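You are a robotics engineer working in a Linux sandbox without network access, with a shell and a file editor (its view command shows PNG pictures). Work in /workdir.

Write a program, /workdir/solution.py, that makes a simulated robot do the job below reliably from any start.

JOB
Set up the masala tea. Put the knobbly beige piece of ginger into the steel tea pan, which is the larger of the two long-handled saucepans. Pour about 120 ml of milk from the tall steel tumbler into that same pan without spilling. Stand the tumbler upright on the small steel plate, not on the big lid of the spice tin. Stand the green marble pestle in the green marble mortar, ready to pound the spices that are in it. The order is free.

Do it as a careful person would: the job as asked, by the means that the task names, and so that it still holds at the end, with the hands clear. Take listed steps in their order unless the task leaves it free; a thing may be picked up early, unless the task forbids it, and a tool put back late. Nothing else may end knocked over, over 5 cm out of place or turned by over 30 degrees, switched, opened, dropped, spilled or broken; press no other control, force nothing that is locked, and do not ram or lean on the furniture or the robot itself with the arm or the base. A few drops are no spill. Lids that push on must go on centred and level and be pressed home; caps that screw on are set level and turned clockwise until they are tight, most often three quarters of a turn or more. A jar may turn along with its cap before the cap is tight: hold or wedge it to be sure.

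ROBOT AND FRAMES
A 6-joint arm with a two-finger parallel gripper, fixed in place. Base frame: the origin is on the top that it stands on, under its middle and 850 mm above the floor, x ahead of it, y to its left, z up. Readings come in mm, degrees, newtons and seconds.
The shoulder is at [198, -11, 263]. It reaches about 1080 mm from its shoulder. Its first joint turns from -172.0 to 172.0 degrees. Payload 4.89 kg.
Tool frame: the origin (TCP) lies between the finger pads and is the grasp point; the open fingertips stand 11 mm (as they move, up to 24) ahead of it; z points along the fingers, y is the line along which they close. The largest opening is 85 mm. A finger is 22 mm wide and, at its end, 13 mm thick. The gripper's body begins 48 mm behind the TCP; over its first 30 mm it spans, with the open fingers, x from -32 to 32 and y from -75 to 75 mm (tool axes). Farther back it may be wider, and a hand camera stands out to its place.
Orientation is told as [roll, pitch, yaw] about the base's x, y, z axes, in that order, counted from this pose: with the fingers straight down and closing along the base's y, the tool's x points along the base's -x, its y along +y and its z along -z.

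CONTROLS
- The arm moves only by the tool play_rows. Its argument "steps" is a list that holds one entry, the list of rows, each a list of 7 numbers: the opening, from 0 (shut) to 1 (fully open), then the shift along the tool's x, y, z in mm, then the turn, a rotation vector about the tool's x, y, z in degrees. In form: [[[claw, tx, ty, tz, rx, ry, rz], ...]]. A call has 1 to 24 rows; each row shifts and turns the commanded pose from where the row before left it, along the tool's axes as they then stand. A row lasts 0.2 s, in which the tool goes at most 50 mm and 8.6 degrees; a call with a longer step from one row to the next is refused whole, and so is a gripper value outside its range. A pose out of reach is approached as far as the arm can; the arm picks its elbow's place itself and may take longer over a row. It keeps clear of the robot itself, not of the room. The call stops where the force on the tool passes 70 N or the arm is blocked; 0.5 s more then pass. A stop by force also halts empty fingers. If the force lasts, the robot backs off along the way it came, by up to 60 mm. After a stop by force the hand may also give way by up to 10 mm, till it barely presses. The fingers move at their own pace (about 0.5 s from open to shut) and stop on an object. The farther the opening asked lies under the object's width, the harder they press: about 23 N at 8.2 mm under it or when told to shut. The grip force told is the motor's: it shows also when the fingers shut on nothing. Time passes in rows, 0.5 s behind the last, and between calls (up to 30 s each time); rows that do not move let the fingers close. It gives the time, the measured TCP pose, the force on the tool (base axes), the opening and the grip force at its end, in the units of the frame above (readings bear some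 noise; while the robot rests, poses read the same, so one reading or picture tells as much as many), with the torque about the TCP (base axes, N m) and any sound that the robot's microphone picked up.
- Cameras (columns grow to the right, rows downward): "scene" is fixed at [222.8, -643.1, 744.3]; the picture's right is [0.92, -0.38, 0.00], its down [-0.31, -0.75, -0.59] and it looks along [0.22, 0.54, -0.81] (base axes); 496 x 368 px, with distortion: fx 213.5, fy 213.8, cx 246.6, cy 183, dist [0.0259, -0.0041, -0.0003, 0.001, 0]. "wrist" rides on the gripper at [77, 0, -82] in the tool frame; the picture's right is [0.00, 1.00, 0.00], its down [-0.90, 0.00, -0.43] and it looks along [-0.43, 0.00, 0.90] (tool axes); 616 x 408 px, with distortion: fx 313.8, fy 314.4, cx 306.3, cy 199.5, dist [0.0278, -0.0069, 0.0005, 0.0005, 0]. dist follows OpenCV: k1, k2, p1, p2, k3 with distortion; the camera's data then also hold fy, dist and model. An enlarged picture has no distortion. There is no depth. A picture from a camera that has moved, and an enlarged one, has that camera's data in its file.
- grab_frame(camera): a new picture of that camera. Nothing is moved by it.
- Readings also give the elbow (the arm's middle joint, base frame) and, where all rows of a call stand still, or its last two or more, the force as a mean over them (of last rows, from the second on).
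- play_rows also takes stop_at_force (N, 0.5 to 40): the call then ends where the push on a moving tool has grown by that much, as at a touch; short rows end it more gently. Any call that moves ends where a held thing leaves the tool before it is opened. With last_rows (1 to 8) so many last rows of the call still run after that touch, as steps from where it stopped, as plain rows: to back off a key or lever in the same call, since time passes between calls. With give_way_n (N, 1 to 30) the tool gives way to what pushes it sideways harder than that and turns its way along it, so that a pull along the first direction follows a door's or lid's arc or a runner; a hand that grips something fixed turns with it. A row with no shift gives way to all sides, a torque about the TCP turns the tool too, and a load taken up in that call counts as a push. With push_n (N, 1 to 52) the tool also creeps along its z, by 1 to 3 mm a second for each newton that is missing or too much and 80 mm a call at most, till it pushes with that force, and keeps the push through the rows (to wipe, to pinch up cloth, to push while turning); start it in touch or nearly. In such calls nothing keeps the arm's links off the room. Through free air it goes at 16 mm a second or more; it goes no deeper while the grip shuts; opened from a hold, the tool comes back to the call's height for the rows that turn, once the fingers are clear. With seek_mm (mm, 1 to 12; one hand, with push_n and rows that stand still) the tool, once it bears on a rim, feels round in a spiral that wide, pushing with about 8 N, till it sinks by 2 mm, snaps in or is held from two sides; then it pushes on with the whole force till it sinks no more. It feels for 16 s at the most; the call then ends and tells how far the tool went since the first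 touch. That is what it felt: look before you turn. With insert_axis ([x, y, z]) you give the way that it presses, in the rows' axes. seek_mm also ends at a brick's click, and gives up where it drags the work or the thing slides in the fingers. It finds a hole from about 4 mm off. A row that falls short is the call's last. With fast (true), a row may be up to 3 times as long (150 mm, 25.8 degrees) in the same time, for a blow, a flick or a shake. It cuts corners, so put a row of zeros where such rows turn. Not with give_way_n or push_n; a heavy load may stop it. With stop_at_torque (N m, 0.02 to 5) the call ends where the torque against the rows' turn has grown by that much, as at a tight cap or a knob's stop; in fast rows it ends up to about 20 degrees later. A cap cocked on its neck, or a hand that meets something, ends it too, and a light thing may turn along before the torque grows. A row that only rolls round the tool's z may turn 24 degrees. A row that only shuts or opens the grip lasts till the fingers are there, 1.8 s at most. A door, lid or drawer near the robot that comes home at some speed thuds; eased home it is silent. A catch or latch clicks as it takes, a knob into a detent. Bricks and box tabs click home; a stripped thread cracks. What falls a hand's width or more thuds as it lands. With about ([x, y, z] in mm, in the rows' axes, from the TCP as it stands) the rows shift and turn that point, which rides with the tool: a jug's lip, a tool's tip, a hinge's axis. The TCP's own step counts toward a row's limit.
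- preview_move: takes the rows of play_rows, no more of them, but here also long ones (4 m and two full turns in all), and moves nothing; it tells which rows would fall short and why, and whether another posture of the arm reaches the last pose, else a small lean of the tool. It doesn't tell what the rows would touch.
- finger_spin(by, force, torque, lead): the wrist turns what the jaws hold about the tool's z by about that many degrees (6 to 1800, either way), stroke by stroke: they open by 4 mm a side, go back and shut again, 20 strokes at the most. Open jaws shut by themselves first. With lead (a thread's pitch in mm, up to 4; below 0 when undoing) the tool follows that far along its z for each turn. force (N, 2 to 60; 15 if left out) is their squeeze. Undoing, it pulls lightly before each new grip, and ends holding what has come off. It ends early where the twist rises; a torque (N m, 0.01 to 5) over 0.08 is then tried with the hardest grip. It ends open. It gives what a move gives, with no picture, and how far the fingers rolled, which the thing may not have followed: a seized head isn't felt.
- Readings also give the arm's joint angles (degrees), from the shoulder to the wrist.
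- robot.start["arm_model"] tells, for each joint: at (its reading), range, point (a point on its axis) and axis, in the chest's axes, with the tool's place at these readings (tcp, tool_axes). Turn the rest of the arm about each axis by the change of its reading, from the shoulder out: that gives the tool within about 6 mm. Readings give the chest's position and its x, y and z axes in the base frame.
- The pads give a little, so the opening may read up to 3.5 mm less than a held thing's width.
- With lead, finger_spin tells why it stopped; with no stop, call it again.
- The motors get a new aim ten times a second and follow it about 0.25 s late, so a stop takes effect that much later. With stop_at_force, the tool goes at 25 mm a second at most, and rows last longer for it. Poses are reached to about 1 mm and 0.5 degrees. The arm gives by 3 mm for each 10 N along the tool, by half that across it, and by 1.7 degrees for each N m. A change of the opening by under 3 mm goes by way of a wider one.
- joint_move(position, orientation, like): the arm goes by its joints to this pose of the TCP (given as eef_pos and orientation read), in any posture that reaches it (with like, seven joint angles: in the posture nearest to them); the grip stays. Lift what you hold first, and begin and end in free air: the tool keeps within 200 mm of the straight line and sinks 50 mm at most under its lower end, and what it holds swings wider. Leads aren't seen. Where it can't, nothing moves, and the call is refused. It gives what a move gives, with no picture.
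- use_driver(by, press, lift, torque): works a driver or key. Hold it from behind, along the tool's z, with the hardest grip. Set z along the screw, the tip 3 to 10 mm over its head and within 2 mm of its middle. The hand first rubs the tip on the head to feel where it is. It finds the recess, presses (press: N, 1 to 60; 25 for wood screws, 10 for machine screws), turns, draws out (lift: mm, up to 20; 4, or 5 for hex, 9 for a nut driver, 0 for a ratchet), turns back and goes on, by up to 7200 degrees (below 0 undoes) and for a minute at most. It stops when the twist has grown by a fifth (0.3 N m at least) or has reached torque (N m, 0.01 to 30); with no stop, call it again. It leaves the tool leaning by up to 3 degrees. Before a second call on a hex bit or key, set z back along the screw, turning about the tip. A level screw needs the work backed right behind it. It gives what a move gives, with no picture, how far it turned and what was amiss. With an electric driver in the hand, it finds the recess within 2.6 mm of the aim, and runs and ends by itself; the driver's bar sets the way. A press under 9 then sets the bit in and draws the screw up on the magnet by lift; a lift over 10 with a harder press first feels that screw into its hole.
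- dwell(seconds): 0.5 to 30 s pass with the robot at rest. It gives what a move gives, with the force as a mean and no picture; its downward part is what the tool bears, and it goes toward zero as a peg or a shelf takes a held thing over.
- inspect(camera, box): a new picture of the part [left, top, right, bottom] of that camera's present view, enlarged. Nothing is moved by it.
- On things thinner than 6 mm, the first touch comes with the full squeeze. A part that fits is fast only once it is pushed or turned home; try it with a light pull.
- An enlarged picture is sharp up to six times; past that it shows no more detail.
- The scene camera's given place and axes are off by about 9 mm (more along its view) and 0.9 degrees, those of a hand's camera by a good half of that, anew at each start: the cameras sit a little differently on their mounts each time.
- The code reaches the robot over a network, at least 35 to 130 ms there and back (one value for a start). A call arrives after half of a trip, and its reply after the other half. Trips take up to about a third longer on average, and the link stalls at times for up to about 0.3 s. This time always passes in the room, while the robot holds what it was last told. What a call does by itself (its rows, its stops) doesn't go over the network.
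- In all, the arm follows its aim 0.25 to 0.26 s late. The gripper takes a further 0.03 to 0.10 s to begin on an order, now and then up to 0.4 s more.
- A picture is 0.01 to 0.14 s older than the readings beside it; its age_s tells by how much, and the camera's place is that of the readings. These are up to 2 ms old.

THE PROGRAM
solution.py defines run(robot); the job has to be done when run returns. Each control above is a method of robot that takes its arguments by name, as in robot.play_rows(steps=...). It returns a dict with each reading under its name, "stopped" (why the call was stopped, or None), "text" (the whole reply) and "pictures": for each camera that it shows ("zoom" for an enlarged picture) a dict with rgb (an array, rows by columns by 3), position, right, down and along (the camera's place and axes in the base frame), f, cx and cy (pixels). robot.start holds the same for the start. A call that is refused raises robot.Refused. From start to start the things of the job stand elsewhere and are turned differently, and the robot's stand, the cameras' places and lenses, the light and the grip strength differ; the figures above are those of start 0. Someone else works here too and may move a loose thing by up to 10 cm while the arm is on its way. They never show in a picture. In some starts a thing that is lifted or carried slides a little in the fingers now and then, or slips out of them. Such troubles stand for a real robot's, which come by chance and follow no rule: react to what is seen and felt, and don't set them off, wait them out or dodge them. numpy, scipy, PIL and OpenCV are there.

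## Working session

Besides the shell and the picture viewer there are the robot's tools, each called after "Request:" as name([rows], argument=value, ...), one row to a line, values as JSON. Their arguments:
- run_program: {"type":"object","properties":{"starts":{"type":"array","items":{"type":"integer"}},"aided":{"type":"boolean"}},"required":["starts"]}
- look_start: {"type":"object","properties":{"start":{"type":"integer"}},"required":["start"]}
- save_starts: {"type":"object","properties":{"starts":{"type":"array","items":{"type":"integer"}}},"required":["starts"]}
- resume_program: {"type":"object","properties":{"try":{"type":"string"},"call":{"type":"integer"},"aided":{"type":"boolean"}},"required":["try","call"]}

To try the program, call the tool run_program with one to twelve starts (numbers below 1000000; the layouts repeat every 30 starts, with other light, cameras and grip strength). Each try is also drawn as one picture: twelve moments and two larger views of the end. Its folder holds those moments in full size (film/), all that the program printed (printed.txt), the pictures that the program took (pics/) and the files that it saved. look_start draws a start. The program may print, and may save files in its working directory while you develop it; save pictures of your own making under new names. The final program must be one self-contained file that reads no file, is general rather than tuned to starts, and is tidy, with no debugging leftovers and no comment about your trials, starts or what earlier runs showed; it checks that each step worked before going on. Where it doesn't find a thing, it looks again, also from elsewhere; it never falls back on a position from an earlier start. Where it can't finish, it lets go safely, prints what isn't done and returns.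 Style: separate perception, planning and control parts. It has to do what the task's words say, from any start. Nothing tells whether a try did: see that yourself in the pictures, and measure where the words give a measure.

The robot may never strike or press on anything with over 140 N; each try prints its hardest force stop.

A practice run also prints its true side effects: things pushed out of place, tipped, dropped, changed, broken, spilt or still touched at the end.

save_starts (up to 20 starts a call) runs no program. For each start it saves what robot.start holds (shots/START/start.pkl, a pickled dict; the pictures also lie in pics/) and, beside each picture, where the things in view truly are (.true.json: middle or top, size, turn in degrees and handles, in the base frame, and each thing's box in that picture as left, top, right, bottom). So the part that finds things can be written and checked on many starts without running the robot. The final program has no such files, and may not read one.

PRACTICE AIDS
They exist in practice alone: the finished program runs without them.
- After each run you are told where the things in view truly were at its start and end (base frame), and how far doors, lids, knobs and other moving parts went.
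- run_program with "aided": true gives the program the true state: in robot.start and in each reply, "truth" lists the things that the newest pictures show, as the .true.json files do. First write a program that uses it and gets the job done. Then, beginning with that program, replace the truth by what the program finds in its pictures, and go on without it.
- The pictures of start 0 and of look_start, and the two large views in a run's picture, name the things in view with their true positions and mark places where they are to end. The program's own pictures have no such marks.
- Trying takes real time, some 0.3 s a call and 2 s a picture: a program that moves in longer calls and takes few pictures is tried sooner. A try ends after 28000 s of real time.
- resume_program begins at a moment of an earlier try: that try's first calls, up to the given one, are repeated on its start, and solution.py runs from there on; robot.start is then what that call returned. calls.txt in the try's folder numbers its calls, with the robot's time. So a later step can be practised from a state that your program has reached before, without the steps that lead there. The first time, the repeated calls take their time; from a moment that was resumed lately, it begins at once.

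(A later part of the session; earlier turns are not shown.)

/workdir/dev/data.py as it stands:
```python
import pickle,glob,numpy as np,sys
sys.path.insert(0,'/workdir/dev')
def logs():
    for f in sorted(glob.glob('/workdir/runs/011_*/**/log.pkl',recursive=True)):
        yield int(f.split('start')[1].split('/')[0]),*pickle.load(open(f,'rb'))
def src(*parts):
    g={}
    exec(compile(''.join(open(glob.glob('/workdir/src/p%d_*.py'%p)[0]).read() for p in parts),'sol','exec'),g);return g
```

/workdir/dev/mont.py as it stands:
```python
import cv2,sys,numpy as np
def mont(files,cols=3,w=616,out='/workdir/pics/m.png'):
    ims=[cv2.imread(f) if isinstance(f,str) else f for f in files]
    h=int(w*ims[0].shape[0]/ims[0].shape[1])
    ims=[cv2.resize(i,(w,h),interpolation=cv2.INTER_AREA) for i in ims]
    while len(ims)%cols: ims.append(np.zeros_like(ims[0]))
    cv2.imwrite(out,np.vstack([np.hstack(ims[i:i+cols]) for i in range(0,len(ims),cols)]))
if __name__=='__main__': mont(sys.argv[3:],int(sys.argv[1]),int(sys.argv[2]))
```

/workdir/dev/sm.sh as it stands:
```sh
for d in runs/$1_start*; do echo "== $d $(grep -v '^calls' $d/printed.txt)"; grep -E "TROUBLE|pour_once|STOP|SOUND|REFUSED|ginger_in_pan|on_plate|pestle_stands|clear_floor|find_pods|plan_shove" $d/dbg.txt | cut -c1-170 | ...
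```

Request:
run_program(starts=[190,191,196,208,201,304,195,197,198,199,200,193])

```text
start 190: the program ran to its end; ended at 627 s after 231 calls; force stops 0; side effects: none; picture: runs/033_start190/film.png
truly, at the start (base frame, mm): ginger piece middle [850.0, -45.0, 7.0], turned -152.0 degrees; steel tea pan middle [872.0, 220.0, 176.0], turned 180.0 degrees; tall steel tumbler middle [344.0, -70.0, 53.0], turned 113.0 degrees; small steel plate middle [239.0, 234.0, 7.0], turned 107.0 degrees; marble pestle middle [760.0, 35.0, 15.0], turned -44.0 degrees; marble mortar middle [640.0, -7.0, 27.0], turned -171.0 degrees
truly, at the end (base frame, mm): steel tea pan middle [872.0, 220.0, 176.0], turned -180.0 degrees; tall steel tumbler middle [243.0, 231.0, 57.0], turned 151.0 degrees; small steel plate middle [239.0, 234.0, 7.0], turned 107.0 degrees; marble pestle middle [637.0, -4.0, 68.0], turned 168.0 degrees; marble mortar middle [640.0, -7.0, 27.0], turned -171.0 degrees; clove middle [654.0, 11.0, 22.0], turned -52.0 degrees; clove middle [655.0, -4.0, 19.0], turned -15.0 degrees; cardamom pod middle [657.0, -11.0, 20.0], turned 26.0 degrees; clove middle [632.0, 21.0, 26.0], turned -68.0 degrees; cardamom pod middle [646.0, -20.0, 20.0], turned 143.0 degrees; rice grain middle [666.0, 109.0, 1.0], turned -144.0 degrees; left burner knob middle [933.0, 45.0, 56.0], turned to 0.0 degrees (shut 0.0, open 165.0); peppercorn middle [544.0, 149.0, 6.0], turned -98.0 degrees; small steel cup middle [535.0, 145.0, 15.0], turned 0.0 degrees; peppercorn middle [539.0, 144.0, 6.0], turned 0.0 degrees; peppercorn middle [541.0, 158.0, 6.0], turned -43.0 degrees
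truly, parts that move: left burner knob turns from 0 (shut) to 165 (open) degrees: 0 at the start, 0 to 0 on the way, 0 at the end; right burner knob turns from 0 (shut) to 165 (open) degrees: 0 at the start, 0 to 0 on the way, 0 at the end; left pantry cupboard door turns from 0 (shut) to 108 (open) degrees: 0 at the start, 0 to 0 on the way, 0 at the end
calls 231 pics 35 cpu 46 t 627.0

start 191: the program ran to its end; ended at 767 s after 322 calls; force stops 0; side effects: none; picture: runs/033_start191/film.png
truly, at the start (base frame, mm): ginger piece middle [360.0, -491.0, 7.0], turned -73.0 degrees; steel tea pan middle [772.0, -461.0, 176.0], turned 135.0 degrees; tall steel tumbler middle [269.0, -370.0, 53.0], turned 71.0 degrees; small steel plate middle [361.0, -116.0, 7.0], turned 3.0 degrees; marble pestle middle [426.0, -571.0, 15.0], turned -70.0 degrees; marble mortar middle [453.0, -459.0, 27.0], turned -45.0 degrees
truly, at the end (base frame, mm): steel tea pan middle [772.0, -461.0, 176.0], turned 135.0 degrees; tall steel tumbler middle [361.0, -119.0, 57.0], turned 84.0 degrees; small steel plate middle [361.0, -116.0, 7.0], turned 3.0 degrees; marble pestle middle [453.0, -463.0, 68.0], turned 151.0 degrees; marble mortar middle [453.0, -459.0, 27.0], turned -45.0 degrees; clove middle [432.0, -475.0, 24.0], turned 33.0 degrees; clove middle [428.0, -461.0, 22.0], turned 90.0 degrees; clove middle [434.0, -463.0, 20.0], turned 111.0 degrees; clove middle [436.0, -451.0, 20.0], turned 110.0 degrees; left burner knob middle [692.0, -628.0, 56.0], turned to 0.0 degrees (shut 0.0, open 165.0); small steel cup middle [481.0, -276.0, 15.0], turned -45.0 degrees; left pan support middle [830.0, -514.0, 103.0], turned -47.0 degrees
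truly, parts that move: left burner knob turns from 0 (shut) to 165 (open) degrees: 0 at the start, 0 to 0 on the way, 0 at the end; right burner knob turns from 0 (shut) to 165 (open) degrees: 0 at the start, 0 to 0 on the way, 0 at the end; right crockery cupboard door turns from 0 (shut) to 108 (open) degrees: 0 at the start, 0 to 0 on the way, 0 at the end
calls 322 pics 47 cpu 67 t 767.4

start 196: the program ran to its end; ended at 1289 s after 670 calls; force stops 0; side effects: none; picture: runs/033_start196/film.png
truly, at the start (base frame, mm): ginger piece middle [397.0, -444.0, 7.0], turned 25.0 degrees; steel tea pan middle [772.0, -461.0, 176.0], turned 135.0 degrees; tall steel tumbler middle [185.0, -295.0, 53.0], turned -105.0 degrees; small steel plate middle [378.0, -191.0, 7.0], turned -88.0 degrees; marble pestle middle [562.0, -513.0, 15.0], turned -89.0 degrees; marble mortar middle [497.0, -493.0, 27.0], turned -45.0 degrees
truly, at the end (base frame, mm): steel tea pan middle [772.0, -461.0, 176.0], turned 135.0 degrees; tall steel tumbler middle [194.0, -294.0, 53.0], turned -86.0 degrees; small steel plate middle [378.0, -191.0, 7.0], turned -88.0 degrees; marble pestle middle [496.0, -497.0, 68.0], turned 120.0 degrees; marble mortar middle [496.0, -493.0, 27.0], turned -45.0 degrees; clove middle [471.0, -491.0, 22.0], turned 89.0 degrees; clove middle [473.0, -483.0, 22.0], turned 98.0 degrees; clove middle [480.0, -478.0, 21.0], turned 136.0 degrees; cardamom pod middle [488.0, -475.0, 21.0], turned 165.0 degrees; cardamom pod middle [499.0, -477.0, 20.0], turned -96.0 degrees; small steel cup middle [481.0, -276.0, 15.0], turned -45.0 degrees; left burner knob middle [692.0, -628.0, 56.0], turned to 0.0 degrees (shut 0.0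, open 165.0); peppercorn middle [482.0, -270.0, 6.0], turned -16.0 degrees; peppercorn middle [475.0, -264.0, 6.0], turned 113.0 degrees; peppercorn middle [485.0, -263.0, 6.0], turned -41.0 degrees; left pan support middle [830.0, -514.0, 103.0], turned -47.0 degrees
truly, parts that move: left burner knob turns from 0 (shut) to 165 (open) degrees: 0 at the start, 0 to 0 on the way, 0 at the end; right crockery cupboard door turns from 0 (shut) to 108 (open) degrees: 0 at the start, 0 to 0 on the way, 0 at the end; right burner knob turns from 0 (shut) to 165 (open) degrees: 0 at the start, 0 to 0 on the way, 0 at the end
Not done: standing the tumbler on the plate, as there is no clear way.
calls 670 pics 108 cpu 103 t 1289.4

start 208: the program ran to its end; ended at 1538 s after 813 calls; force stops 0; side effects: none; picture: runs/033_start208/film.png
truly, at the start (base frame, mm): ginger piece middle [496.0, -644.0, 7.0], turned 112.0 degrees; steel tea pan middle [772.0, -461.0, 176.0], turned 135.0 degrees; tall steel tumbler middle [303.0, -387.0, 53.0], turned 158.0 degrees; small steel plate middle [351.0, -170.0, 7.0], turned 53.0 degrees; marble pestle middle [565.0, -438.0, 15.0], turned 59.0 degrees; marble mortar middle [399.0, -546.0, 27.0], turned -11.0 degrees
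truly, at the end (base frame, mm): steel tea pan middle [772.0, -461.0, 176.0], turned 135.0 degrees; tall steel tumbler middle [305.0, -375.0, 53.0], turned 159.0 degrees; small steel plate middle [351.0, -170.0, 7.0], turned 53.0 degrees; marble pestle middle [565.0, -438.0, 15.0], turned 59.0 degrees; marble mortar middle [399.0, -546.0, 27.0], turned -11.0 degrees; clove middle [412.0, -544.0, 19.0], turned 163.0 degrees; cardamom pod middle [400.0, -536.0, 20.0], turned -62.0 degrees; cardamom pod middle [384.0, -538.0, 20.0], turned -169.0 degrees; clove middle [387.0, -546.0, 19.0], turned 146.0 degrees; clove middle [398.0, -566.0, 20.0], turned 63.0 degrees; clove middle [390.0, -555.0, 19.0], turned 121.0 degrees; peppercorn middle [485.0, -290.0, 6.0], turned -143.0 degrees; small steel cup middle [481.0, -276.0, 15.0], turned -45.0 degrees; peppercorn middle [490.0, -279.0, 6.0], turned -143.0 degrees; peppercorn middle [483.0, -279.0, 6.0], turned -45.0 degrees; peppercorn middle [473.0, -276.0, 6.0], turned 64.0 degrees
truly, parts that move: left burner knob turns from 0 (shut) to 165 (open) degrees: 0 at the start, 0 to 0 on the way, 0 at the end; right burner knob turns from 0 (shut) to 165 (open) degrees: 0 at the start, 0 to 0 on the way, 0 at the end; left pantry cupboard door turns from 0 (shut) to 108 (open) degrees: 0 at the start, 0 to 0 on the way, 0 at the end; right crockery cupboard door turns from 0 (shut) to 108 (open) degrees: 0 at the start, 0 to 0 on the way, 0 at the end
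Not done: standing the tumbler on the plate, as there is no clear way.
Not done: standing the pestle in the mortar, as there is no clear way.
calls 813 pics 139 cpu 137 t 1537.6

start 201: the program ran to its end; ended at 1524 s after 519 calls; force stops 0; side effects: none; picture: runs/033_start201/film.png
truly, at the start (base frame, mm): ginger piece middle [604.0, -386.0, 7.0], turned -98.0 degrees; steel tea pan middle [737.0, -425.0, 176.0], turned 135.0 degrees; tall steel tumbler middle [270.0, -289.0, 53.0], turned 37.0 degrees; small steel plate middle [351.0, -148.0, 7.0], turned -171.0 degrees; marble pestle middle [527.0, -478.0, 15.0], turned -89.0 degrees; marble mortar middle [345.0, -424.0, 27.0], turned -167.0 degrees; coriander cup middle [599.0, 61.0, 23.0], turned -45.0 degrees; fennel cup middle [616.0, -3.0, 23.0], turned -45.0 degrees; black pepper cup middle [552.0, 14.0, 23.0], turned -45.0 degrees; cinnamon cup middle [534.0, 79.0, 23.0], turned -45.0 degrees; round spice tin middle [552.0, 14.0, 29.0], turned -45.0 degrees; cloves cup middle [569.0, -50.0, 23.0], turned -45.0 degrees
truly, at the end (base frame, mm): steel tea pan middle [737.0, -425.0, 176.0], turned 135.0 degrees; tall steel tumbler middle [349.0, -149.0, 57.0], turned 45.0 degrees; small steel plate middle [351.0, -148.0, 7.0], turned -171.0 degrees; marble pestle middle [332.0, -414.0, 68.0], turned 143.0 degrees; marble mortar middle [345.0, -424.0, 27.0], turned -167.0 degrees; clove middle [337.0, -444.0, 21.0], turned 27.0 degrees; cardamom pod middle [362.0, -426.0, 20.0], turned 36.0 degrees; cardamom pod middle [349.0, -433.0, 20.0], turned 143.0 degrees; clove middle [356.0, -421.0, 19.0], turned -3.0 degrees; clove middle [330.0, -437.0, 20.0],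 turned -74.0 degrees; clove middle [359.0, -412.0, 20.0], turned -28.0 degrees; rice grain middle [513.0, -358.0, 1.0], turned 171.0 degrees; small steel cup middle [446.0, -240.0, 15.0], turned -45.0 degrees; peppercorn middle [446.0, -234.0, 6.0], turned -16.0 degrees; peppercorn middle [449.0, -227.0, 6.0], turned -41.0 degrees; left pan support middle [795.0, -479.0, 103.0], turned -47.0 degrees
truly, parts that move: left burner knob turns from 0 (shut) to 165 (open) degrees: 0 at the start, 0 to 0 on the way, 0 at the end; right burner knob turns from 0 (shut) to 165 (open) degrees: 0 at the start, 0 to 0 on the way, 0 at the end
calls 519 pics 62 cpu 72 t 1524.0

start 304: the program ran to its end; ended at 677 s after 248 calls; force stops 0; side effects: none; picture: runs/033_start304/film.png
truly, at the start (base frame, mm): ginger piece middle [598.0, -48.0, 7.0], turned 108.0 degrees; steel tea pan middle [872.0, 220.0, 176.0], turned 180.0 degrees; tall steel tumbler middle [366.0, 12.0, 53.0], turned -38.0 degrees; small steel plate middle [260.0, 202.0, 7.0], turned 100.0 degrees; marble pestle middle [760.0, 35.0, 15.0], turned -44.0 degrees; marble mortar middle [725.0, -111.0, 27.0], turned -83.0 degrees; cloves cup middle [488.0, 367.0, 23.0], turned 0.0 degrees; cardamom cup middle [430.0, 334.0, 23.0], turned 0.0 degrees; clove middle [486.0, 353.0, 10.0], turned 1.0 degrees; clove middle [489.0, 362.0, 10.0], turned -178.0 degrees
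truly, at the end (base frame, mm): steel tea pan middle [872.0, 220.0, 176.0], turned -180.0 degrees; tall steel tumbler middle [261.0, 198.0, 57.0], turned -2.0 degrees; small steel plate middle [260.0, 202.0, 7.0], turned 100.0 degrees; marble pestle middle [730.0, -119.0, 68.0], turned -68.0 degrees; marble mortar middle [725.0, -111.0, 27.0], turned -83.0 degrees; left burner knob middle [933.0, 45.0, 56.0], turned to 0.0 degrees (shut 0.0, open 165.0); small steel cup middle [535.0, 145.0, 15.0], turned 0.0 degrees
truly, parts that move: left burner knob turns from 0 (shut) to 165 (open) degrees: 0 at the start, 0 to 0 on the way, 0 at the end; right burner knob turns from 0 (shut) to 165 (open) degrees: 0 at the start, 0 to 0 on the way, 0 at the end; right crockery cupboard door turns from 0 (shut) to 108 (open) degrees: 0 at the start, 0 to 0 on the way, 0 at the end
calls 248 pics 36 cpu 53 t 676.8

start 195: the program ran to its end; ended at 769 s after 310 calls; force stops 0; side effects: none; picture: runs/033_start195/film.png
truly, at the start (base frame, mm): ginger piece middle [387.0, -547.0, 7.0], turned 108.0 degrees; steel tea pan middle [772.0, -461.0, 176.0], turned 135.0 degrees; tall steel tumbler middle [220.0, -337.0, 53.0], turned 40.0 degrees; small steel plate middle [349.0, -165.0, 7.0], turned 121.0 degrees; marble pestle middle [523.0, -357.0, 15.0], turned 74.0 degrees; marble mortar middle [480.0, -610.0, 27.0], turned 156.0 degrees
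truly, at the end (base frame, mm): steel tea pan middle [772.0, -461.0, 176.0], turned 135.0 degrees; tall steel tumbler middle [345.0, -167.0, 57.0], turned 26.0 degrees; small steel plate middle [349.0, -165.0, 7.0], turned 121.0 degrees; marble pestle middle [475.0, -611.0, 68.0], turned -5.0 degrees; marble mortar middle [480.0, -610.0, 27.0], turned 156.0 degrees; left burner knob middle [692.0, -628.0, 56.0], turned to 0.0 degrees (shut 0.0, open 165.0); small steel cup middle [481.0, -276.0, 15.0], turned -45.0 degrees
truly, parts that move: left burner knob turns from 0 (shut) to 165 (open) degrees: 0 at the start, 0 to 0 on the way, 0 at the end; right burner knob turns from 0 (shut) to 165 (open) degrees: 0 at the start, 0 to 0 on the way, 0 at the end
calls 310 pics 45 cpu 75 t 768.5

start 197: the program ran to its end; ended at 751 s after 316 calls; force stops 0; side effects: none; picture: runs/033_start197/film.png
truly, at the start (base frame, mm): ginger piece middle [511.0, -612.0, 7.0], turned -9.0 degrees; steel tea pan middle [772.0, -461.0, 176.0], turned 135.0 degrees; tall steel tumbler middle [214.0, -310.0, 53.0], turned 107.0 degrees; small steel plate middle [385.0, -167.0, 7.0], turned 110.0 degrees; marble pestle middle [465.0, -571.0, 15.0], turned -123.0 degrees; marble mortar middle [373.0, -519.0, 27.0], turned 162.0 degrees; small steel cup middle [481.0, -276.0, 15.0], turned -45.0 degrees; cloves cup middle [604.0, -85.0, 23.0], turned -45.0 degrees
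truly, at the end (base frame, mm): steel tea pan middle [772.0, -461.0, 176.0], turned 135.0 degrees; tall steel tumbler middle [382.0, -172.0, 57.0], turned 80.0 degrees; small steel plate middle [385.0, -167.0, 7.0], turned 110.0 degrees; marble pestle middle [371.0, -517.0, 68.0], turned 8.0 degrees; marble mortar middle [373.0, -519.0, 27.0], turned 162.0 degrees; cardamom pod middle [395.0, -526.0, 22.0], turned 13.0 degrees; clove middle [394.0, -519.0, 21.0], turned -40.0 degrees; clove middle [394.0, -510.0, 22.0], turned -75.0 degrees; cardamom pod middle [385.0, -533.0, 21.0], turned 88.0 degrees; clove middle [377.0, -493.0, 24.0], turned -130.0 degrees; left burner knob middle [692.0, -628.0, 56.0], turned to 0.0 degrees (shut 0.0, open 165.0); peppercorn middle [483.0, -279.0, 6.0], turned -45.0 degrees; small steel cup middle [481.0, -276.0, 15.0], turned -45.0 degrees; peppercorn middle [490.0, -279.0, 6.0], turned -143.0 degrees; peppercorn middle [477.0, -278.0, 6.0], turned 29.0 degrees; peppercorn middle [473.0, -276.0, 6.0], turned 64.0 degrees
truly, parts that move: left burner knob turns from 0 (shut) to 165 (open) degrees: 0 at the start, 0 to 0 on the way, 0 at the end; right burner knob turns from 0 (shut) to 165 (open) degrees: 0 at the start, 0 to 0 on the way, 0 at the end
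calls 316 pics 47 cpu 56 t 751.3

start 198: the program ran to its end; ended at 747 s after 311 calls; force stops 0; side effects: none; picture: runs/033_start198/film.png
truly, at the start (base frame, mm): ginger piece middle [468.0, -626.0, 7.0], turned -20.0 degrees; steel tea pan middle [772.0, -461.0, 176.0], turned 135.0 degrees; tall steel tumbler middle [221.0, -333.0, 53.0], turned 132.0 degrees; small steel plate middle [363.0, -83.0, 7.0], turned 40.0 degrees; marble pestle middle [562.0, -513.0, 15.0], turned -89.0 degrees; marble mortar middle [350.0, -505.0, 27.0], turned 147.0 degrees
truly, at the end (base frame, mm): tall steel tumbler middle [360.0, -84.0, 57.0], turned 137.0 degrees; small steel plate middle [363.0, -83.0, 7.0], turned 40.0 degrees; marble pestle middle [355.0, -498.0, 68.0], turned -50.0 degrees; marble mortar middle [350.0, -505.0, 27.0], turned 147.0 degrees; clove middle [374.0, -507.0, 22.0], turned -53.0 degrees; cardamom pod middle [371.0, -514.0, 23.0], turned -40.0 degrees; clove middle [374.0, -497.0, 22.0], turned -72.0 degrees; clove middle [365.0, -516.0, 20.0], turned -66.0 degrees; clove middle [369.0, -483.0, 26.0], turned -126.0 degrees; cardamom pod middle [351.0, -523.0, 20.0], turned 154.0 degrees; left burner knob middle [692.0, -628.0, 56.0], turned to 0.0 degrees (shut 0.0, open 165.0); small steel cup middle [481.0, -276.0, 15.0], turned -45.0 degrees; peppercorn middle [483.0, -279.0, 6.0], turned -45.0 degrees; peppercorn middle [477.0, -278.0, 6.0], turned 29.0 degrees; peppercorn middle [490.0, -279.0, 6.0], turned -143.0 degrees; peppercorn middle [473.0, -276.0, 6.0], turned 64.0 degrees
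truly, parts that move: left burner knob turns from 0 (shut) to 165 (open) degrees: 0 at the start, 0 to 0 on the way, 0 at the end; right burner knob turns from 0 (shut) to 165 (open) degrees: 0 at the start, 0 to 0 on the way, 0 at the end
calls 311 pics 46 cpu 55 t 746.5

start 199: the program ran to its end; ended at 726 s after 284 calls; force stops 0; side effects: none; picture: runs/033_start199/film.png
truly, at the start (base frame, mm): ginger piece middle [538.0, -662.0, 7.0], turned -129.0 degrees; steel tea pan middle [772.0, -461.0, 176.0], turned 135.0 degrees; tall steel tumbler middle [244.0, -313.0, 53.0], turned 120.0 degrees; small steel plate middle [370.0, -183.0, 7.0], turned -1.0 degrees; marble pestle middle [562.0, -513.0, 15.0], turned -89.0 degrees; marble mortar middle [455.0, -420.0, 27.0], turned 85.0 degrees
truly, at the end (base frame, mm): steel tea pan middle [772.0, -461.0, 176.0], turned 135.0 degrees; tall steel tumbler middle [368.0, -187.0, 57.0], turned 97.0 degrees; small steel plate middle [370.0, -183.0, 7.0], turned -1.0 degrees; marble pestle middle [454.0, -415.0, 68.0], turned 88.0 degrees; marble mortar middle [455.0, -420.0, 27.0], turned 85.0 degrees; clove middle [438.0, -401.0, 22.0], turned -128.0 degrees; clove middle [449.0, -396.0, 22.0], turned -157.0 degrees; small steel cup middle [481.0, -276.0, 15.0], turned -45.0 degrees; left burner knob middle [692.0, -628.0, 56.0], turned to 0.0 degrees (shut 0.0, open 165.0)
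truly, parts that move: left burner knob turns from 0 (shut) to 165 (open) degrees: 0 at the start, 0 to 0 on the way, 0 at the end; right burner knob turns from 0 (shut) to 165 (open) degrees: 0 at the start, 0 to 0 on the way, 0 at the end; left pantry cupboard door turns from 0 (shut) to 108 (open) degrees: 0 at the start, 0 to 0 on the way, 0 at the end
calls 284 pics 45 cpu 63 t 726.0

start 200: the program ran to its end; ended at 699 s after 264 calls; force stops 0; side effects: none; picture: runs/033_start200/film.png
truly, at the start (base frame, mm): ginger piece middle [459.0, -609.0, 7.0], turned -90.0 degrees; steel tea pan middle [737.0, -426.0, 176.0], turned 135.0 degrees; tall steel tumbler middle [366.0, -313.0, 53.0], turned 55.0 degrees; small steel plate middle [322.0, -97.0, 7.0], turned 77.0 degrees; marble pestle middle [527.0, -478.0, 15.0], turned -89.0 degrees; marble mortar middle [379.0, -522.0, 27.0], turned 18.0 degrees
truly, at the end (base frame, mm): steel tea pan middle [737.0, -426.0, 176.0], turned 135.0 degrees; tall steel tumbler middle [325.0, -101.0, 57.0], turned 86.0 degrees; small steel plate middle [322.0, -97.0, 7.0], turned 77.0 degrees; marble pestle middle [384.0, -525.0, 68.0], turned 15.0 degrees; marble mortar middle [379.0, -522.0, 27.0], turned 18.0 degrees; clove middle [390.0, -545.0, 23.0], turned 66.0 degrees; clove middle [392.0, -500.0, 22.0], turned 168.0 degrees; left burner knob middle [656.0, -593.0, 56.0], turned to 0.0 degrees (shut 0.0, open 165.0); rice grain middle [513.0, -358.0, 1.0], turned 171.0 degrees; left pan support middle [795.0, -479.0, 103.0], turned -47.0 degrees; small steel cup middle [445.0, -240.0, 15.0], turned -45.0 degrees; peppercorn middle [442.0, -242.0, 6.0], turned 29.0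 degrees; peppercorn middle [437.0, -241.0, 6.0], turned 64.0 degrees; gas stove middle [886.0, -591.0, 56.0], turned -47.0 degrees; right burner knob middle [842.0, -789.0, 56.0], turned to 0.0 degrees (shut 0.0, open 165.0)
truly, parts that move: left burner knob turns from 0 (shut) to 165 (open) degrees: 0 at the start, 0 to 0 on the way, 0 at the end; right burner knob turns from 0 (shut) to 165 (open) degrees: 0 at the start, 0 to 0 on the way, 0 at the end
calls 264 pics 44 cpu 80 t 699.1

start 193: the program ran to its end; ended at 1367 s after 747 calls; force stops 0; side effects: none; picture: runs/033_start193/film.png
truly, at the start (base frame, mm): ginger piece middle [612.0, -773.0, 7.0], turned -144.0 degrees; steel tea pan middle [772.0, -461.0, 176.0], turned 135.0 degrees; tall steel tumbler middle [340.0, -340.0, 53.0], turned 106.0 degrees; small steel plate middle [344.0, 21.0, 7.0], turned 177.0 degrees; marble pestle middle [515.0, -486.0, 15.0], turned -152.0 degrees; marble mortar middle [379.0, -530.0, 27.0], turned 40.0 degrees
truly, at the end (base frame, mm): steel tea pan middle [772.0, -461.0, 176.0], turned 135.0 degrees; tall steel tumbler middle [344.0, 18.0, 57.0], turned 131.0 degrees; small steel plate middle [344.0, 21.0, 7.0], turned 177.0 degrees; marble pestle middle [406.0, -536.0, 66.0], turned -8.0 degrees; marble mortar middle [379.0, -530.0, 27.0], turned 40.0 degrees; clove middle [378.0, -549.0, 20.0], turned 166.0 degrees; clove middle [394.0, -551.0, 23.0], turned 131.0 degrees; clove middle [371.0, -543.0, 19.0], turned 167.0 degrees; cardamom pod middle [364.0, -536.0, 20.0], turned -118.0 degrees; cardamom pod middle [368.0, -520.0, 20.0], turned 43.0 degrees; left burner knob middle [692.0, -628.0, 56.0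], turned to 0.0 degrees (shut 0.0, open 165.0); small steel cup middle [481.0, -276.0, 15.0], turned -45.0 degrees
truly, parts that move: left burner knob turns from 0 (shut) to 165 (open) degrees: 0 at the start, 0 to 0 on the way, 0 at the end; right burner knob turns from 0 (shut) to 165 (open) degrees: 0 at the start, 0 to 0 on the way, 0 at the end; left pantry cupboard door turns from 0 (shut) to 108 (open) degrees: 0 at the start, 0 to 0 on the way, 0 at the end
Not done: standing the pestle in the mortar, as the pestle is not seen.
calls 747 pics 143 cpu 146 t 1366.5
```

```bash
cd /workdir; sh dev/sm.sh 033 | cut -c1-1500
```

```text
== runs/033_start190 
ginger_in_pan True|pour_once extra 0.0 poured 119 left 80|tumbler_on_plate True|find_pods -32|clear_floor yaw 150 17.42|pestle_stands True|
== runs/033_start191 
TROUBLE in locate the pan is not seen [547.2 -43.7 342.  110.8  -4.4] 85.2 None|plan_shove ginger 0 |plan_shove ginger 3 [ 359.7 -491.7   24.9  343.3    0. ] [ 383.3 -394.5   24.9  343.3    0. ]|plan_shove ginger 3 [ 359.7 -491.7   24.9  343.3    0. ] [ 383.3 -394.5   24.9  343.3    0. ]|ginger_in_pan True|pour_once extra 0.0 poured 124 left 78|tumbler_on_plate True|find_pods 84|clear_floor yaw 264 20.80|clear_floor yaw 264 17.40|pestle_stands True|
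== runs/033_start193 Not done: standing the pestle in the mortar, as the pestle is not seen.
TROUBLE in locate the pan is not seen [518.9 -11.3 345.3 110.6  10.3] 85.0 None|plan_shove ginger 3 [ 626.8 -794.1   29.   125.5  -30. ] [ 559.4 -699.7   29.   125.5  -30. ]|plan_shove ginger 3 [ 626.8 -794.1   29.   125.5  -30. ] [ 559.4 -699.7   29.   125.5  -30. ]|plan_shove ginger 3 [ 626.8 -794.1   29.   125.5  -30. ] [ 559.4 -699.7   29.   125.5  -30. ]|ginger_in_pan True|pour_once extra 0.0 poured 125 left 75|tumbler_on_plate True|find_pods 173|clear_floor yaw 348 17.24|pestle_stands False|TROUBLE in stand_pestle the pestle is not seen upright in the mortar [ 483.4 -512.7  169.   190.1   55.4] 85.2 stopped in row 9: the force on the tool changed by as|pestle_stands False|find_pods 164|TROUBLE in locate the pestle is not seen [ 352.  -618.7  154.2   61.1   55.2] 39.0 stopped in row 9: the force on the tool changed by as much as was asked; the comm|pestle_stands False|find_pods 178|TROUBLE in locate the pestle is not seen [ 353.6 -619.1  155.1   61.6   55.3] 38.9 stopped in row 9: the force on the tool changed by as much as was asked; the comm|pestle_stands False|find_pods 166|TROUBLE in locate the pestle is not seen [ 353.4 -618.7  155.6   61.6   55.3] 38.7 stopped in row 9: the force on the tool changed by as much as was asked; the comm|pestle_stands False|find_pods 166|TROUBLE in locate the pestle is not seen [ 495.1 -564.7  171.   163.3   40.5] 84.5 stopped in row 9: the force on the tool changed by as much as was asked; the comm|pestle_stands False|find_pods 167|TRO
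== runs/033_start195 
TROUBLE in locate the pan is not seen [532.3 -51.3 340.4 128.2  -4.4] 85.1 None|ginger_in_pan True|pour_once extra 0.0 poured 121 left 78|tumbler_on_plate True|find_pods -74|clear_floor yaw 120 19.60|clear_floor yaw 120 17.13|pestle_stands True|
== runs/033_start196 Not done: standing the tumbler on the plate, as there is no clear way.
TROUBLE in locate the pan is not seen [ 557.5 -126.   426.1  220.5  -29.8] 20.3 None|ginger_in_pan True|pour_once extra 0.0 poured 120 left 79|TROUBLE in go there is no clear way [ 262.7 -368.3   86.5   56.2   50.8] 69.3 None|tumbler_on_plate False|TROUBLE in go there is no clear way [ 322.2 -391.8   84.    74.5   51.6] 69.1 stopped in row 16: the force on the tool changed by as much as was asked; the commande|tumbler_on_plate False|TROUBLE in go there is no clear way [ 321.9 -391.1   83.8   74.7   51.9] 69.3 stopped in row 13: the force on the tool changed by as much as was asked; the commande|tumbler_on_plate False|TROUBLE in go there is no clear way [ 323.  -391.6   82.2   74.8   52. ] 68.9 stopped in row 17: the force on the tool changed by as much as was asked; the commande|tumbler_on_plate False|TROUBLE in go there is no clear way [ 321.  -393.1   82.9   74.2   51.9] 69.4 stopped in row 15: the force on the tool changed by as much as was asked; the commande|tumbler_on_plate False|TROUBLE in go there is no clear way [ 319.2 -392.4   82.7   74.2   51.7] 70.1 stopped in row 16: the force on the tool changed by as much as was asked; the commande|tumbler_on_plate False|TROUBLE in go there is no clear way [ 321.4 -393.    82.5   74.2   52.1] 70.0 stopped in row 15: the force on the tool changed by as much as was asked; the commande|find_pods 86|clear_floor yaw 246 17.32|pestle_stands True|
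== runs/033_start197 
TROUBLE in locate the pan is not seen [521.7 -12.7 347.2 110.4  10.6] 85.1 None|ginger_in_pan True|pour_once extra 0.0 poured 122 left 76|tumbler_on_plate True|find_pods -67|clear_floor yaw 114 19.28|clear_floor yaw 114 21.70|clear_floor yaw 114 17.26|pestle_stands True|
== runs/033_start198 
TROUBLE in locate the pan is not seen [536.3 -47.3 343.   90.2  -4.5] 85.3 None|ginger_in_pan True|pour_once extra 0.0 poured 120 left 77|tumbler_on_plate True|find_pods -86|clear_floor yaw 96 17.86|clear_floor yaw 96 19.44|clear_floor yaw 96 17.48|pestle_stands True|
== runs/033_start199 
TROUBLE in locate the pan is not seen [543.6 -49.1 342.5 110.   -4.5] 85.4 None|ginger_in_pan True|pour_once extra 0.0 poured 120 left 80|tumbler_on_plate True|find_pods -143|clear_floor yaw 216 20.90|clear_floor yaw 216 17.18|pestle_stands True|
== runs/033_start200 
TROUBLE in locate the pan is not seen [445.7  18.6 305.7 -50.2  55.4] 85.3 None|ginger_in_pan True|pour_once extra 0.0 poured 124 left 74|tumbler_on_plate True|find_pods 153|clear_floor yaw 150 17.18|pestle_stands True|
== runs/033_start201 
TROUBLE in locate the pan is not seen [446.3  21.2 307.  -48.7  55.4] 85.3 None|plan_shove ginger 0 |plan_shove ginger 11 [ 600.6 -383.9   27.   153.9  -16. ] [ 519.  -326.1   27.   153.9  -16. ]|plan_shove ginger 11 [ 600.6 -383.9   27.   153.9  -16. ] [ 519.  -326.1   27.   153.9  -16. ]|ginger_in_pan True|pour_once extra 0.0 poured 92 left 107|TROUBLE in pour_once the tumbler has shifted in the fingers [ 556.1 -375.4  318.4  -23.9   50.1] 66.8 None|pour_once extra 0.0 poured 112 left 88|pour_once extra 0.0 poured 114 left 86|tumbler_on_plate True|find_pods -35|clear_floor yaw 324 21.67|clear_floor yaw 324 18.60|clear_floor yaw 324 18.70|clear_floor yaw 324 17.96|clear_floor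 yaw 324 17.82|pestle_stands True|
== runs/033_start208 Not done: standing the tumbler on the plate, as there is no clear way.
Not done: standing the pestle in the mortar, as there is no clear way.
TROUBLE in locate the pan is not seen [ 385.7 -126.6  351.8    9.9   30.5] 20.4 None|ginger_in_pan True|pour_once extra 0.0 poured 122 left 77|TROUBLE in go there is no clear way [ 234.6 -342.5   83.9   56.1   51.7] 67.9 None|tumbler_on_plate False|TROUBLE in go there is no clear way [ 226.4 -338.8   80.4   53.6   52.2] 67.9 stopped in row 17: the force on the tool changed by as much as was asked; the commande|tumbler_on_plate False|TROUBLE in go there is no clear way [ 226.2 -337.8   81.7   53.4   52.3] 68.0 stopped in row 15: the force on the tool changed by as much as was asked; the commande|tumbler_on_plate False|TROUBLE in go there is no clear way [ 229.  -340.2   80.5   54.    52.6] 68.0 stopped in row 15: the force on the tool changed by as much as was asked; the commande|tumbler_on_plate False|TROUBLE in go there is no clear way [ 228.1 -339.7   82.4   54.    52.2] 68.2 stopped in row 14: the force on the tool changed by as much as was asked; the commande|tumbler_on_plate False|TROUBLE in go there is no clear way [ 227.4 -340.5   83.8   54.1   51.9] 68.0 stopped in row 17: the force on the tool changed by as much as was asked; the commande|tumbler_on_plate False|TROUBLE in go there is no clear way [ 230.2 -339.7   83.3   54.7   51.6] 68.1 stopped in row 16: the force on the tool changed by as much as was asked; the commande|find_pods 119|plan_shove pestle 0 |TROUBLE in go there is no clear way [ 531.7 -426.6  149.7   -8.6   25.3] 38.6 stopped in row 16: the force on t
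== runs/033_start304 
ginger_in_pan True|pour_once extra 0.0 poured 118 left 87|tumbler_on_plate True|find_pods 51|clear_floor yaw 48 20.30|clear_floor yaw 48 16.95|pestle_stands True|
```

```bash
cd /workdir && grep -v -E "dwell|miss" runs/033_start196/dbg.txt | cut -c1-200 | sed -n 1,75p
```

```text
[25] survey dir-45.0 -143 h-44 mortar [ 498.  -492.5]; pan [557.3 -81.1]; tin [479.  162.4]; tumbler [ 185.5 -294.9]; plate [ 379. -191.]; cup [ 482.  -275.4]; pestle [ 566.3 -512.5] 88; ginger [ 398.
[30] confirm pan False [557.3 -81.1 209. ] az0 el90 pic6
[35] confirm pan True [541.7 -86.6 209. ] az0 el90 pic7
[40] confirm ginger True [ 397.7 -443.2    7. ] az-157 el0 pic8
[46] confirm ginger True [ 396.7 -446.2    7. ] az-157 el0 pic9
[53] take ginger [ 396.7 -446.2   24.9 -157.3    0. ] w20.3 hold foot[-0.6  0.3 17.3] up89.9
[58] confirm pan False [541.7 -86.6 209. ] az0 el90 pic10
[62] confirm pan False [541.7 -86.6 209. ] az0 el90 pic11
[66] confirm pan False [541.7 -86.6 209. ] az0 el90 pic12
[70] confirm pan False [ 586.4 -101.4  209. ] az0 el90 pic13
[74] confirm pan False [ 586.4 -101.5  209. ] az0 el90 pic14
[78] confirm pan False [ 586.4 -101.5  209. ] az0 el90 pic15
[78] TROUBLE in locate the pan is not seen [ 557.5 -126.   426.1  220.5  -29.8] 20.3 None
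[106] survey dir-45.0 -143 h135 mortar [ 497.8 -492.8]; pan [ 829.1 -515.6]; tin [482.  160.4]; tumbler [ 185.4 -294. ]; plate [ 379.1 -191.1]; cup [ 482.1 -275.5]; pestle [ 566.1 -513.5] 87; ginger [
[110] confirm pan True [ 828.9 -515.6  209. ] az0 el90 pic20
[115] confirm ginger True [ 401.8 -447.     7. ] az-158 el0 pic21
[121] confirm ginger True [ 399.4 -448.     7. ] az-158 el0 pic22
[129] take ginger [ 399.4 -448.    24.9 -158.4    0. ] w20.3 hold foot[-0.4 -0.3 17.2] up89.8
[134] confirm pan True [ 828.6 -515.8  209. ] az0 el90 pic23
[145] confirm pan True [ 828.6 -516.   209. ] az0 el90 pic24
[150] ginger_in_pan True
[169] survey dir-45.0 -143 h136 mortar [ 497.9 -492.6]; pan [ 828.7 -515.5]; tin [588.2 -20.8]; tumbler [ 185.6 -294.5]; plate [ 379.2 -191.1]; cup [ 481.9 -275.6]; pestle [ 566.1 -513.2] 88
[174] confirm tumbler True [ 185.3 -294.5  104.5] az0 el90 pic30
[178] weigh 1.5 [114.3  80. ]
[180] confirm tumbler True [ 184.4 -293.   104.5] az0 el90 pic31
[187] take tumbler [ 186.4 -297.6   56.5  114.    80. ] w69.3 hold foot[-55.7   0.3  15.4] up80.0
[189] find_held_tumbler hold foot[-55.4   0.   15.5] up79.2 0.95 pic32 w69.3
[191] weigh 282.1 [114.3  80. ]
[196] weigh 286.5 [-23.7  51.4]
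[198] find_held_tumbler hold foot[-55.3  -0.   16. ] up78.9 0.95 pic33 w69.3
[198] confirm pan True [ 828.2 -515.2  209. ] az0 el90 pic33
[203] find_held_tumbler hold foot[-54.8  -0.   15.9] up78.8 0.97 pic34 w69.3
[211] weigh 163.8 [-23.7  51.2]
[211] pour_once extra 0.0 poured 120 left 79
[216] find_held_tumbler hold foot[-54.5   0.   18. ] up77.9 0.73 pic35 w69.3
[216] confirm plate True [ 377.6 -191.8   12.5] az0 el90 pic35
[216] TROUBLE in go there is no clear way [ 262.7 -368.3   86.5   56.2   50.8] 69.3 None
[221] find_held_tumbler hold foot[-55.6   0.   17.6] up78.0 0.86 pic36 w69.3
[224] touch_down 0.13 [ 185.5 -291.9]
[226] stand_tumbler True
[246] survey dir-45.0 -143 h135 mortar [ 497.6 -492.6]; pan [ 828.9 -515.4]; tin [588.2 -20.9]; tumbler [ 187.3 -293.5]; plate [ 379.  -191.1]; cup [ 482.  -275.4]; pestle [ 565.9 -513.5] 88
[250] confirm tumbler True [ 187.3 -293.4  104.5] az0 el90 pic41
[250] tumbler_on_plate False
[254] confirm plate True [ 378.  -190.6   12.5] az0 el90 pic42
[258] confirm tumbler True [ 187.  -294.   104.5] az0 el90 pic43
[262] confirm tumbler True [ 186.2 -291.8  104.5] az0 el90 pic44
[269] take tumbler [ 188.2 -296.4   56.5  114.    80. ] w69.1 hold foot[-54.4   0.5  15.6] up79.8
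[274] find_held_tumbler hold foot[-53.8   0.   14.9] up79.0 0.85 pic45 w69.1
[274] confirm plate True [ 377.9 -192.    12.5] az0 el90 pic45
[274] TROUBLE in go there is no clear way [ 322.2 -391.8   84.    74.5   51.6] 69.1 stopped in row 16: the force on the tool changed by as much as was asked; the commanded pose now lies on the row's l
[279] find_held_tumbler hold foot[-54.1   0.   14.4] up79.0 0.93 pic46 w69.1
[282] touch_down 0.71 [ 185.4 -293.3]
[285] stand_tumbler True
[306] survey dir-45.0 -143 h135 mortar [ 498.1 -492.4]; pan [ 828.6 -515.4]; tin [587.8 -20.4]; tumbler [ 186.9 -293.2]; plate [ 379. -191.]; cup [ 481.7 -275.1]; pestle [ 567.  -513.6] 87
[311] confirm tumbler True [ 186.9 -293.3  104.5] az0 el90 pic51
[311] tumbler_on_plate False
[315] confirm plate True [ 377.7 -190.6   12.5] az0 el90 pic52
[319] confirm tumbler True [ 186.8 -293.4  104.5] az0 el90 pic53
[323] confirm tumbler True [ 185.7 -291.5  104.5] az0 el90 pic54
[331] take tumbler [ 187.7 -296.1   56.5  114.    80. ] w69.3 hold foot[-54.9  -0.5  14.8] up79.7
[335] find_held_tumbler hold foot[-54.1   0.   15. ] up79.0 0.88 pic55 w69.3
[335] confirm plate True [ 377.9 -192.2   12.5] az0 el90 pic55
[335] TROUBLE in go there is no clear way [ 321.9 -391.1   83.8   74.7   51.9] 69.3 stopped in row 13: the force on the tool changed by as much as was asked; the commanded pose now lies on the row's l
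[340] find_held_tumbler hold foot[-54.6   0.   14.9] up78.9 0.90 pic56 w69.3
[343] touch_down 0.50 [ 186.5 -292.6]
[345] stand_tumbler True
[365] survey dir-45.0 -143 h135 mortar [ 497.9 -492.7]; pan [ 828.7 -515.4]; tin [588.1 -21. ]; tumbler [ 187.9 -293.3]; plate [ 379.  -191.3]; cup [ 481.8 -275.6]; pestle [ 565.8 -513.1] 88
[370] confirm tumbler True [ 188.1 -293.3  104.5] az0 el90 pic61
[370] tumbler_on_plate False
[375] confirm plate True [ 378.  -190.8   12.5] az0 el90 pic62
[379] confirm tumbler True [ 187.8 -293.8  104.5] az0 el90 pic63
[384] confirm tumbler True [ 186.9 -291.6  104.5] az0 el90 pic64
[392] take tumbler [ 189.  -296.2   56.5  114.    80. ] w68.9 hold foot[-54.7  -0.6  14.7] up80.0
[396] find_held_tumbler hold foot[-53.8   0.   15.4] up79.1 0.90 pic65 w68.9
[396] confirm plate True [ 378.2 -192.3   12.5] az0 el90 pic65
```

```bash
cd /workdir && grep -v -E "dwell|miss" runs/033_start193/dbg.txt | cut -c1-200 | awk '/find_pods 173/{p=1} p' | head -40; cat dev/t_sv3.py; cat dev/lg.py
```

```text
[230] find_pods 173
[234] confirm pestle True [ 512.3 -486.3   15.4] az-152 el0 pic41
[239] confirm pestle True [ 513.1 -486.8   15.4] az-152 el0 pic42
[246] take pestle [ 491.4 -498.4   28.4   28.1   28. ] w29.5 hold foot[60.6 -0.4 47. ] up-62.1
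[250] confirm mortar True [ 378.9 -529.6   54. ] az0 el90 pic43
[255] touch_down 55.74 [ 334.2 -523.9]
[260] touch_down 21.02 [ 388.7 -520.7]
[262] rub 21.52
[264] rub 19.92
[267] rub 17.52
[269] rub 17.24
[269] clear_floor yaw 348 17.24
[269] bed_pestle 17.24
[277] confirm mortar True [ 378.5 -531.    54. ] az0 el90 pic44
[282] find_pestle_in_mortar [ 397.  -534.4   56. ] az-6 el39 0.18 pic45 w85.2
[282] pestle_stands False
[282] TROUBLE in stand_pestle the pestle is not seen upright in the mortar [ 483.4 -512.7  169.   190.1   55.4] 85.2 stopped in row 9: the force on the tool changed by as much as was asked; the comman
[304] find_pestle_in_mortar [ 396.  -536.1   56. ] az-30 el39 0.12 pic49 w85.2
[304] survey dir-44.9 -145 h134 mortar [ 378.2 -529.3]; pan [ 827.1 -515.1]; tin [586.7 -19.9]; plate [343.1  22.5]; cup [ 477.6 -279.1]; pestle [ 396.  -536.1] -30
[309] confirm mortar True [ 378.4 -530.    54. ] az0 el90 pic50
[313] find_pestle_in_mortar [ 397.  -534.3   56. ] az-4 el39 0.16 pic51 w85.2
[313] pestle_stands False
[317] confirm mortar True [ 378.8 -530.4   54. ] az0 el90 pic52
[317] find_pods 164
[321] find_pestle_in_mortar [ 393.8 -536.4   68.5] az0 el90 0.08 pic53 w85.2
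[321] confirm pestle False [ 397.  -534.3   56. ] az-4 el39 pic53
[321] find_pestle_in_mortar [ 393.8 -536.4   68.5] az0 el90 0.08 pic53 w85.2
[326] find_pestle_in_mortar [ 397.  -535.9   56. ] az-26 el39 0.10 pic54 w85.2
[326] confirm pestle False [ 393.8 -536.4   68.5] az0 el90 pic54
[326] find_pestle_in_mortar [ 397.  -535.9   56. ] az-26 el39 0.13 pic54 w85.2
[331] find_pestle_in_mortar [ 381.8 -545.4   68.5] az0 el90 0.20 pic55 w85.2
[331] confirm pestle False [ 397.  -535.9   56. ] az-26 el39 pic55
[331] find_pestle_in_mortar [ 397.  -535.9   56. ] az-26 el39 0.18 pic55 w85.2
[336] find_pestle_in_mortar [ 397.4 -534.6   56. ] az-22 el39 0.13 pic56 w85.2
[336] confirm pestle True [ 397.4 -534.6   56. ] az-22 el39 pic56
[343] find_pestle_in_mortar [ 397.3 -533.6   56. ] az-10 el39 0.10 pic57 w39.0
[343] confirm pestle False [ 397.4 -534.6   56. ] az-22 el39 pic57
[343] find_pestle_in_mortar [ 397.3 -533.6   56. ] az-10 el39 0.10 pic57 w39.0
[347] find_pestle_in_mortar [ 397.5 -534.    56. ] az-2 el39 0.10 pic58 w39.0
[347] confirm pestle False [ 397.3 -533.6   56. ] az-10 el39 pic58
import sys,time;sys.path.insert(0,'/workdir/dev')
from lg import *
for run in sys.argv[1:]:
    L=log(run);n=next(i for i,e in enumerate(L) if e['things'])
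    e=L[n-1];V=[View(L[i]['pic'],L[i]['frame'][1],np.zeros(6),e['neutral']) for i in range(n)]
    k=Kitchen();k.counter=Counter(*e['counter']);k.neutral=e['neutral'];t=time.time();k.read_survey(V)
    print(run,n,round(time.time()-t),'s mount',k.mount,'final',L[-1]['mount'],'\n   ','; '.join(f'{a} {b.centre[:2]}'+(f' d{apart(b.centre,L[n]["things"][a][0]):.0f}' if a in L[n]['things'] else '') for a,b in k.things.items()),flush=True)
import sys,pickle,glob;sys.path.insert(0,'/workdir/dev')
from data import *
import cv2
from mont import mont
globals().update(src(0,1,2))
np.set_printoptions(precision=1,suppress=True,linewidth=200)
def log(run): return pickle.load(open(sorted(glob.glob(f'/workdir/runs/{run}/log.pkl' if '_' in str(run) else f'/workdir/runs/*_start{run}/log.pkl'))[-1],'rb'))
def view(e): return View(e['pic'],e['frame'][1],e['mount'],e['neutral'])
def bgr(e,g=0.8): return cv2.cvtColor(((np.asarray(e['pic']['rgb'])/255.)**g*255).astype(np.uint8),cv2.COLOR_RGB2BGR)
def kit(e):
    k=Kitchen();k.mount=e['mount'];k.neutral=e['neutral'];k.things={n:Piece(*t) for n,t in e['things'].items()}
    if e.get('counter'):
        k.counter=Counter(*e['counter']);k.burner=e['burner'];k.handle=e['handle'];return k
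    p=k.place('pan');d=0. if p[1]>0 else -45.;k.counter=Counter(heading(d),heading(d+90),-150);k.burner=p;k.handle=heading(d+180);return k
if __name__=='__main__':
    ims=[]
    for a in sys.argv[1:]:
        if ':' in a: r,a=a.split(':');L=log(r)
        im=bgr(L[int(a)]);cv2.putText(im,f'{r}:{a}',(5,20),0,.6,(0,255,255),2);ims.append(im)
    mont(ims,3 if len(ims)!=4 else 2,616 if len(ims)<=6 else 500)
```

```bash
cd /workdir && python3 dev/lg.py 033_start193:40 43 44 45 53 54
```

```text
(no output)
```

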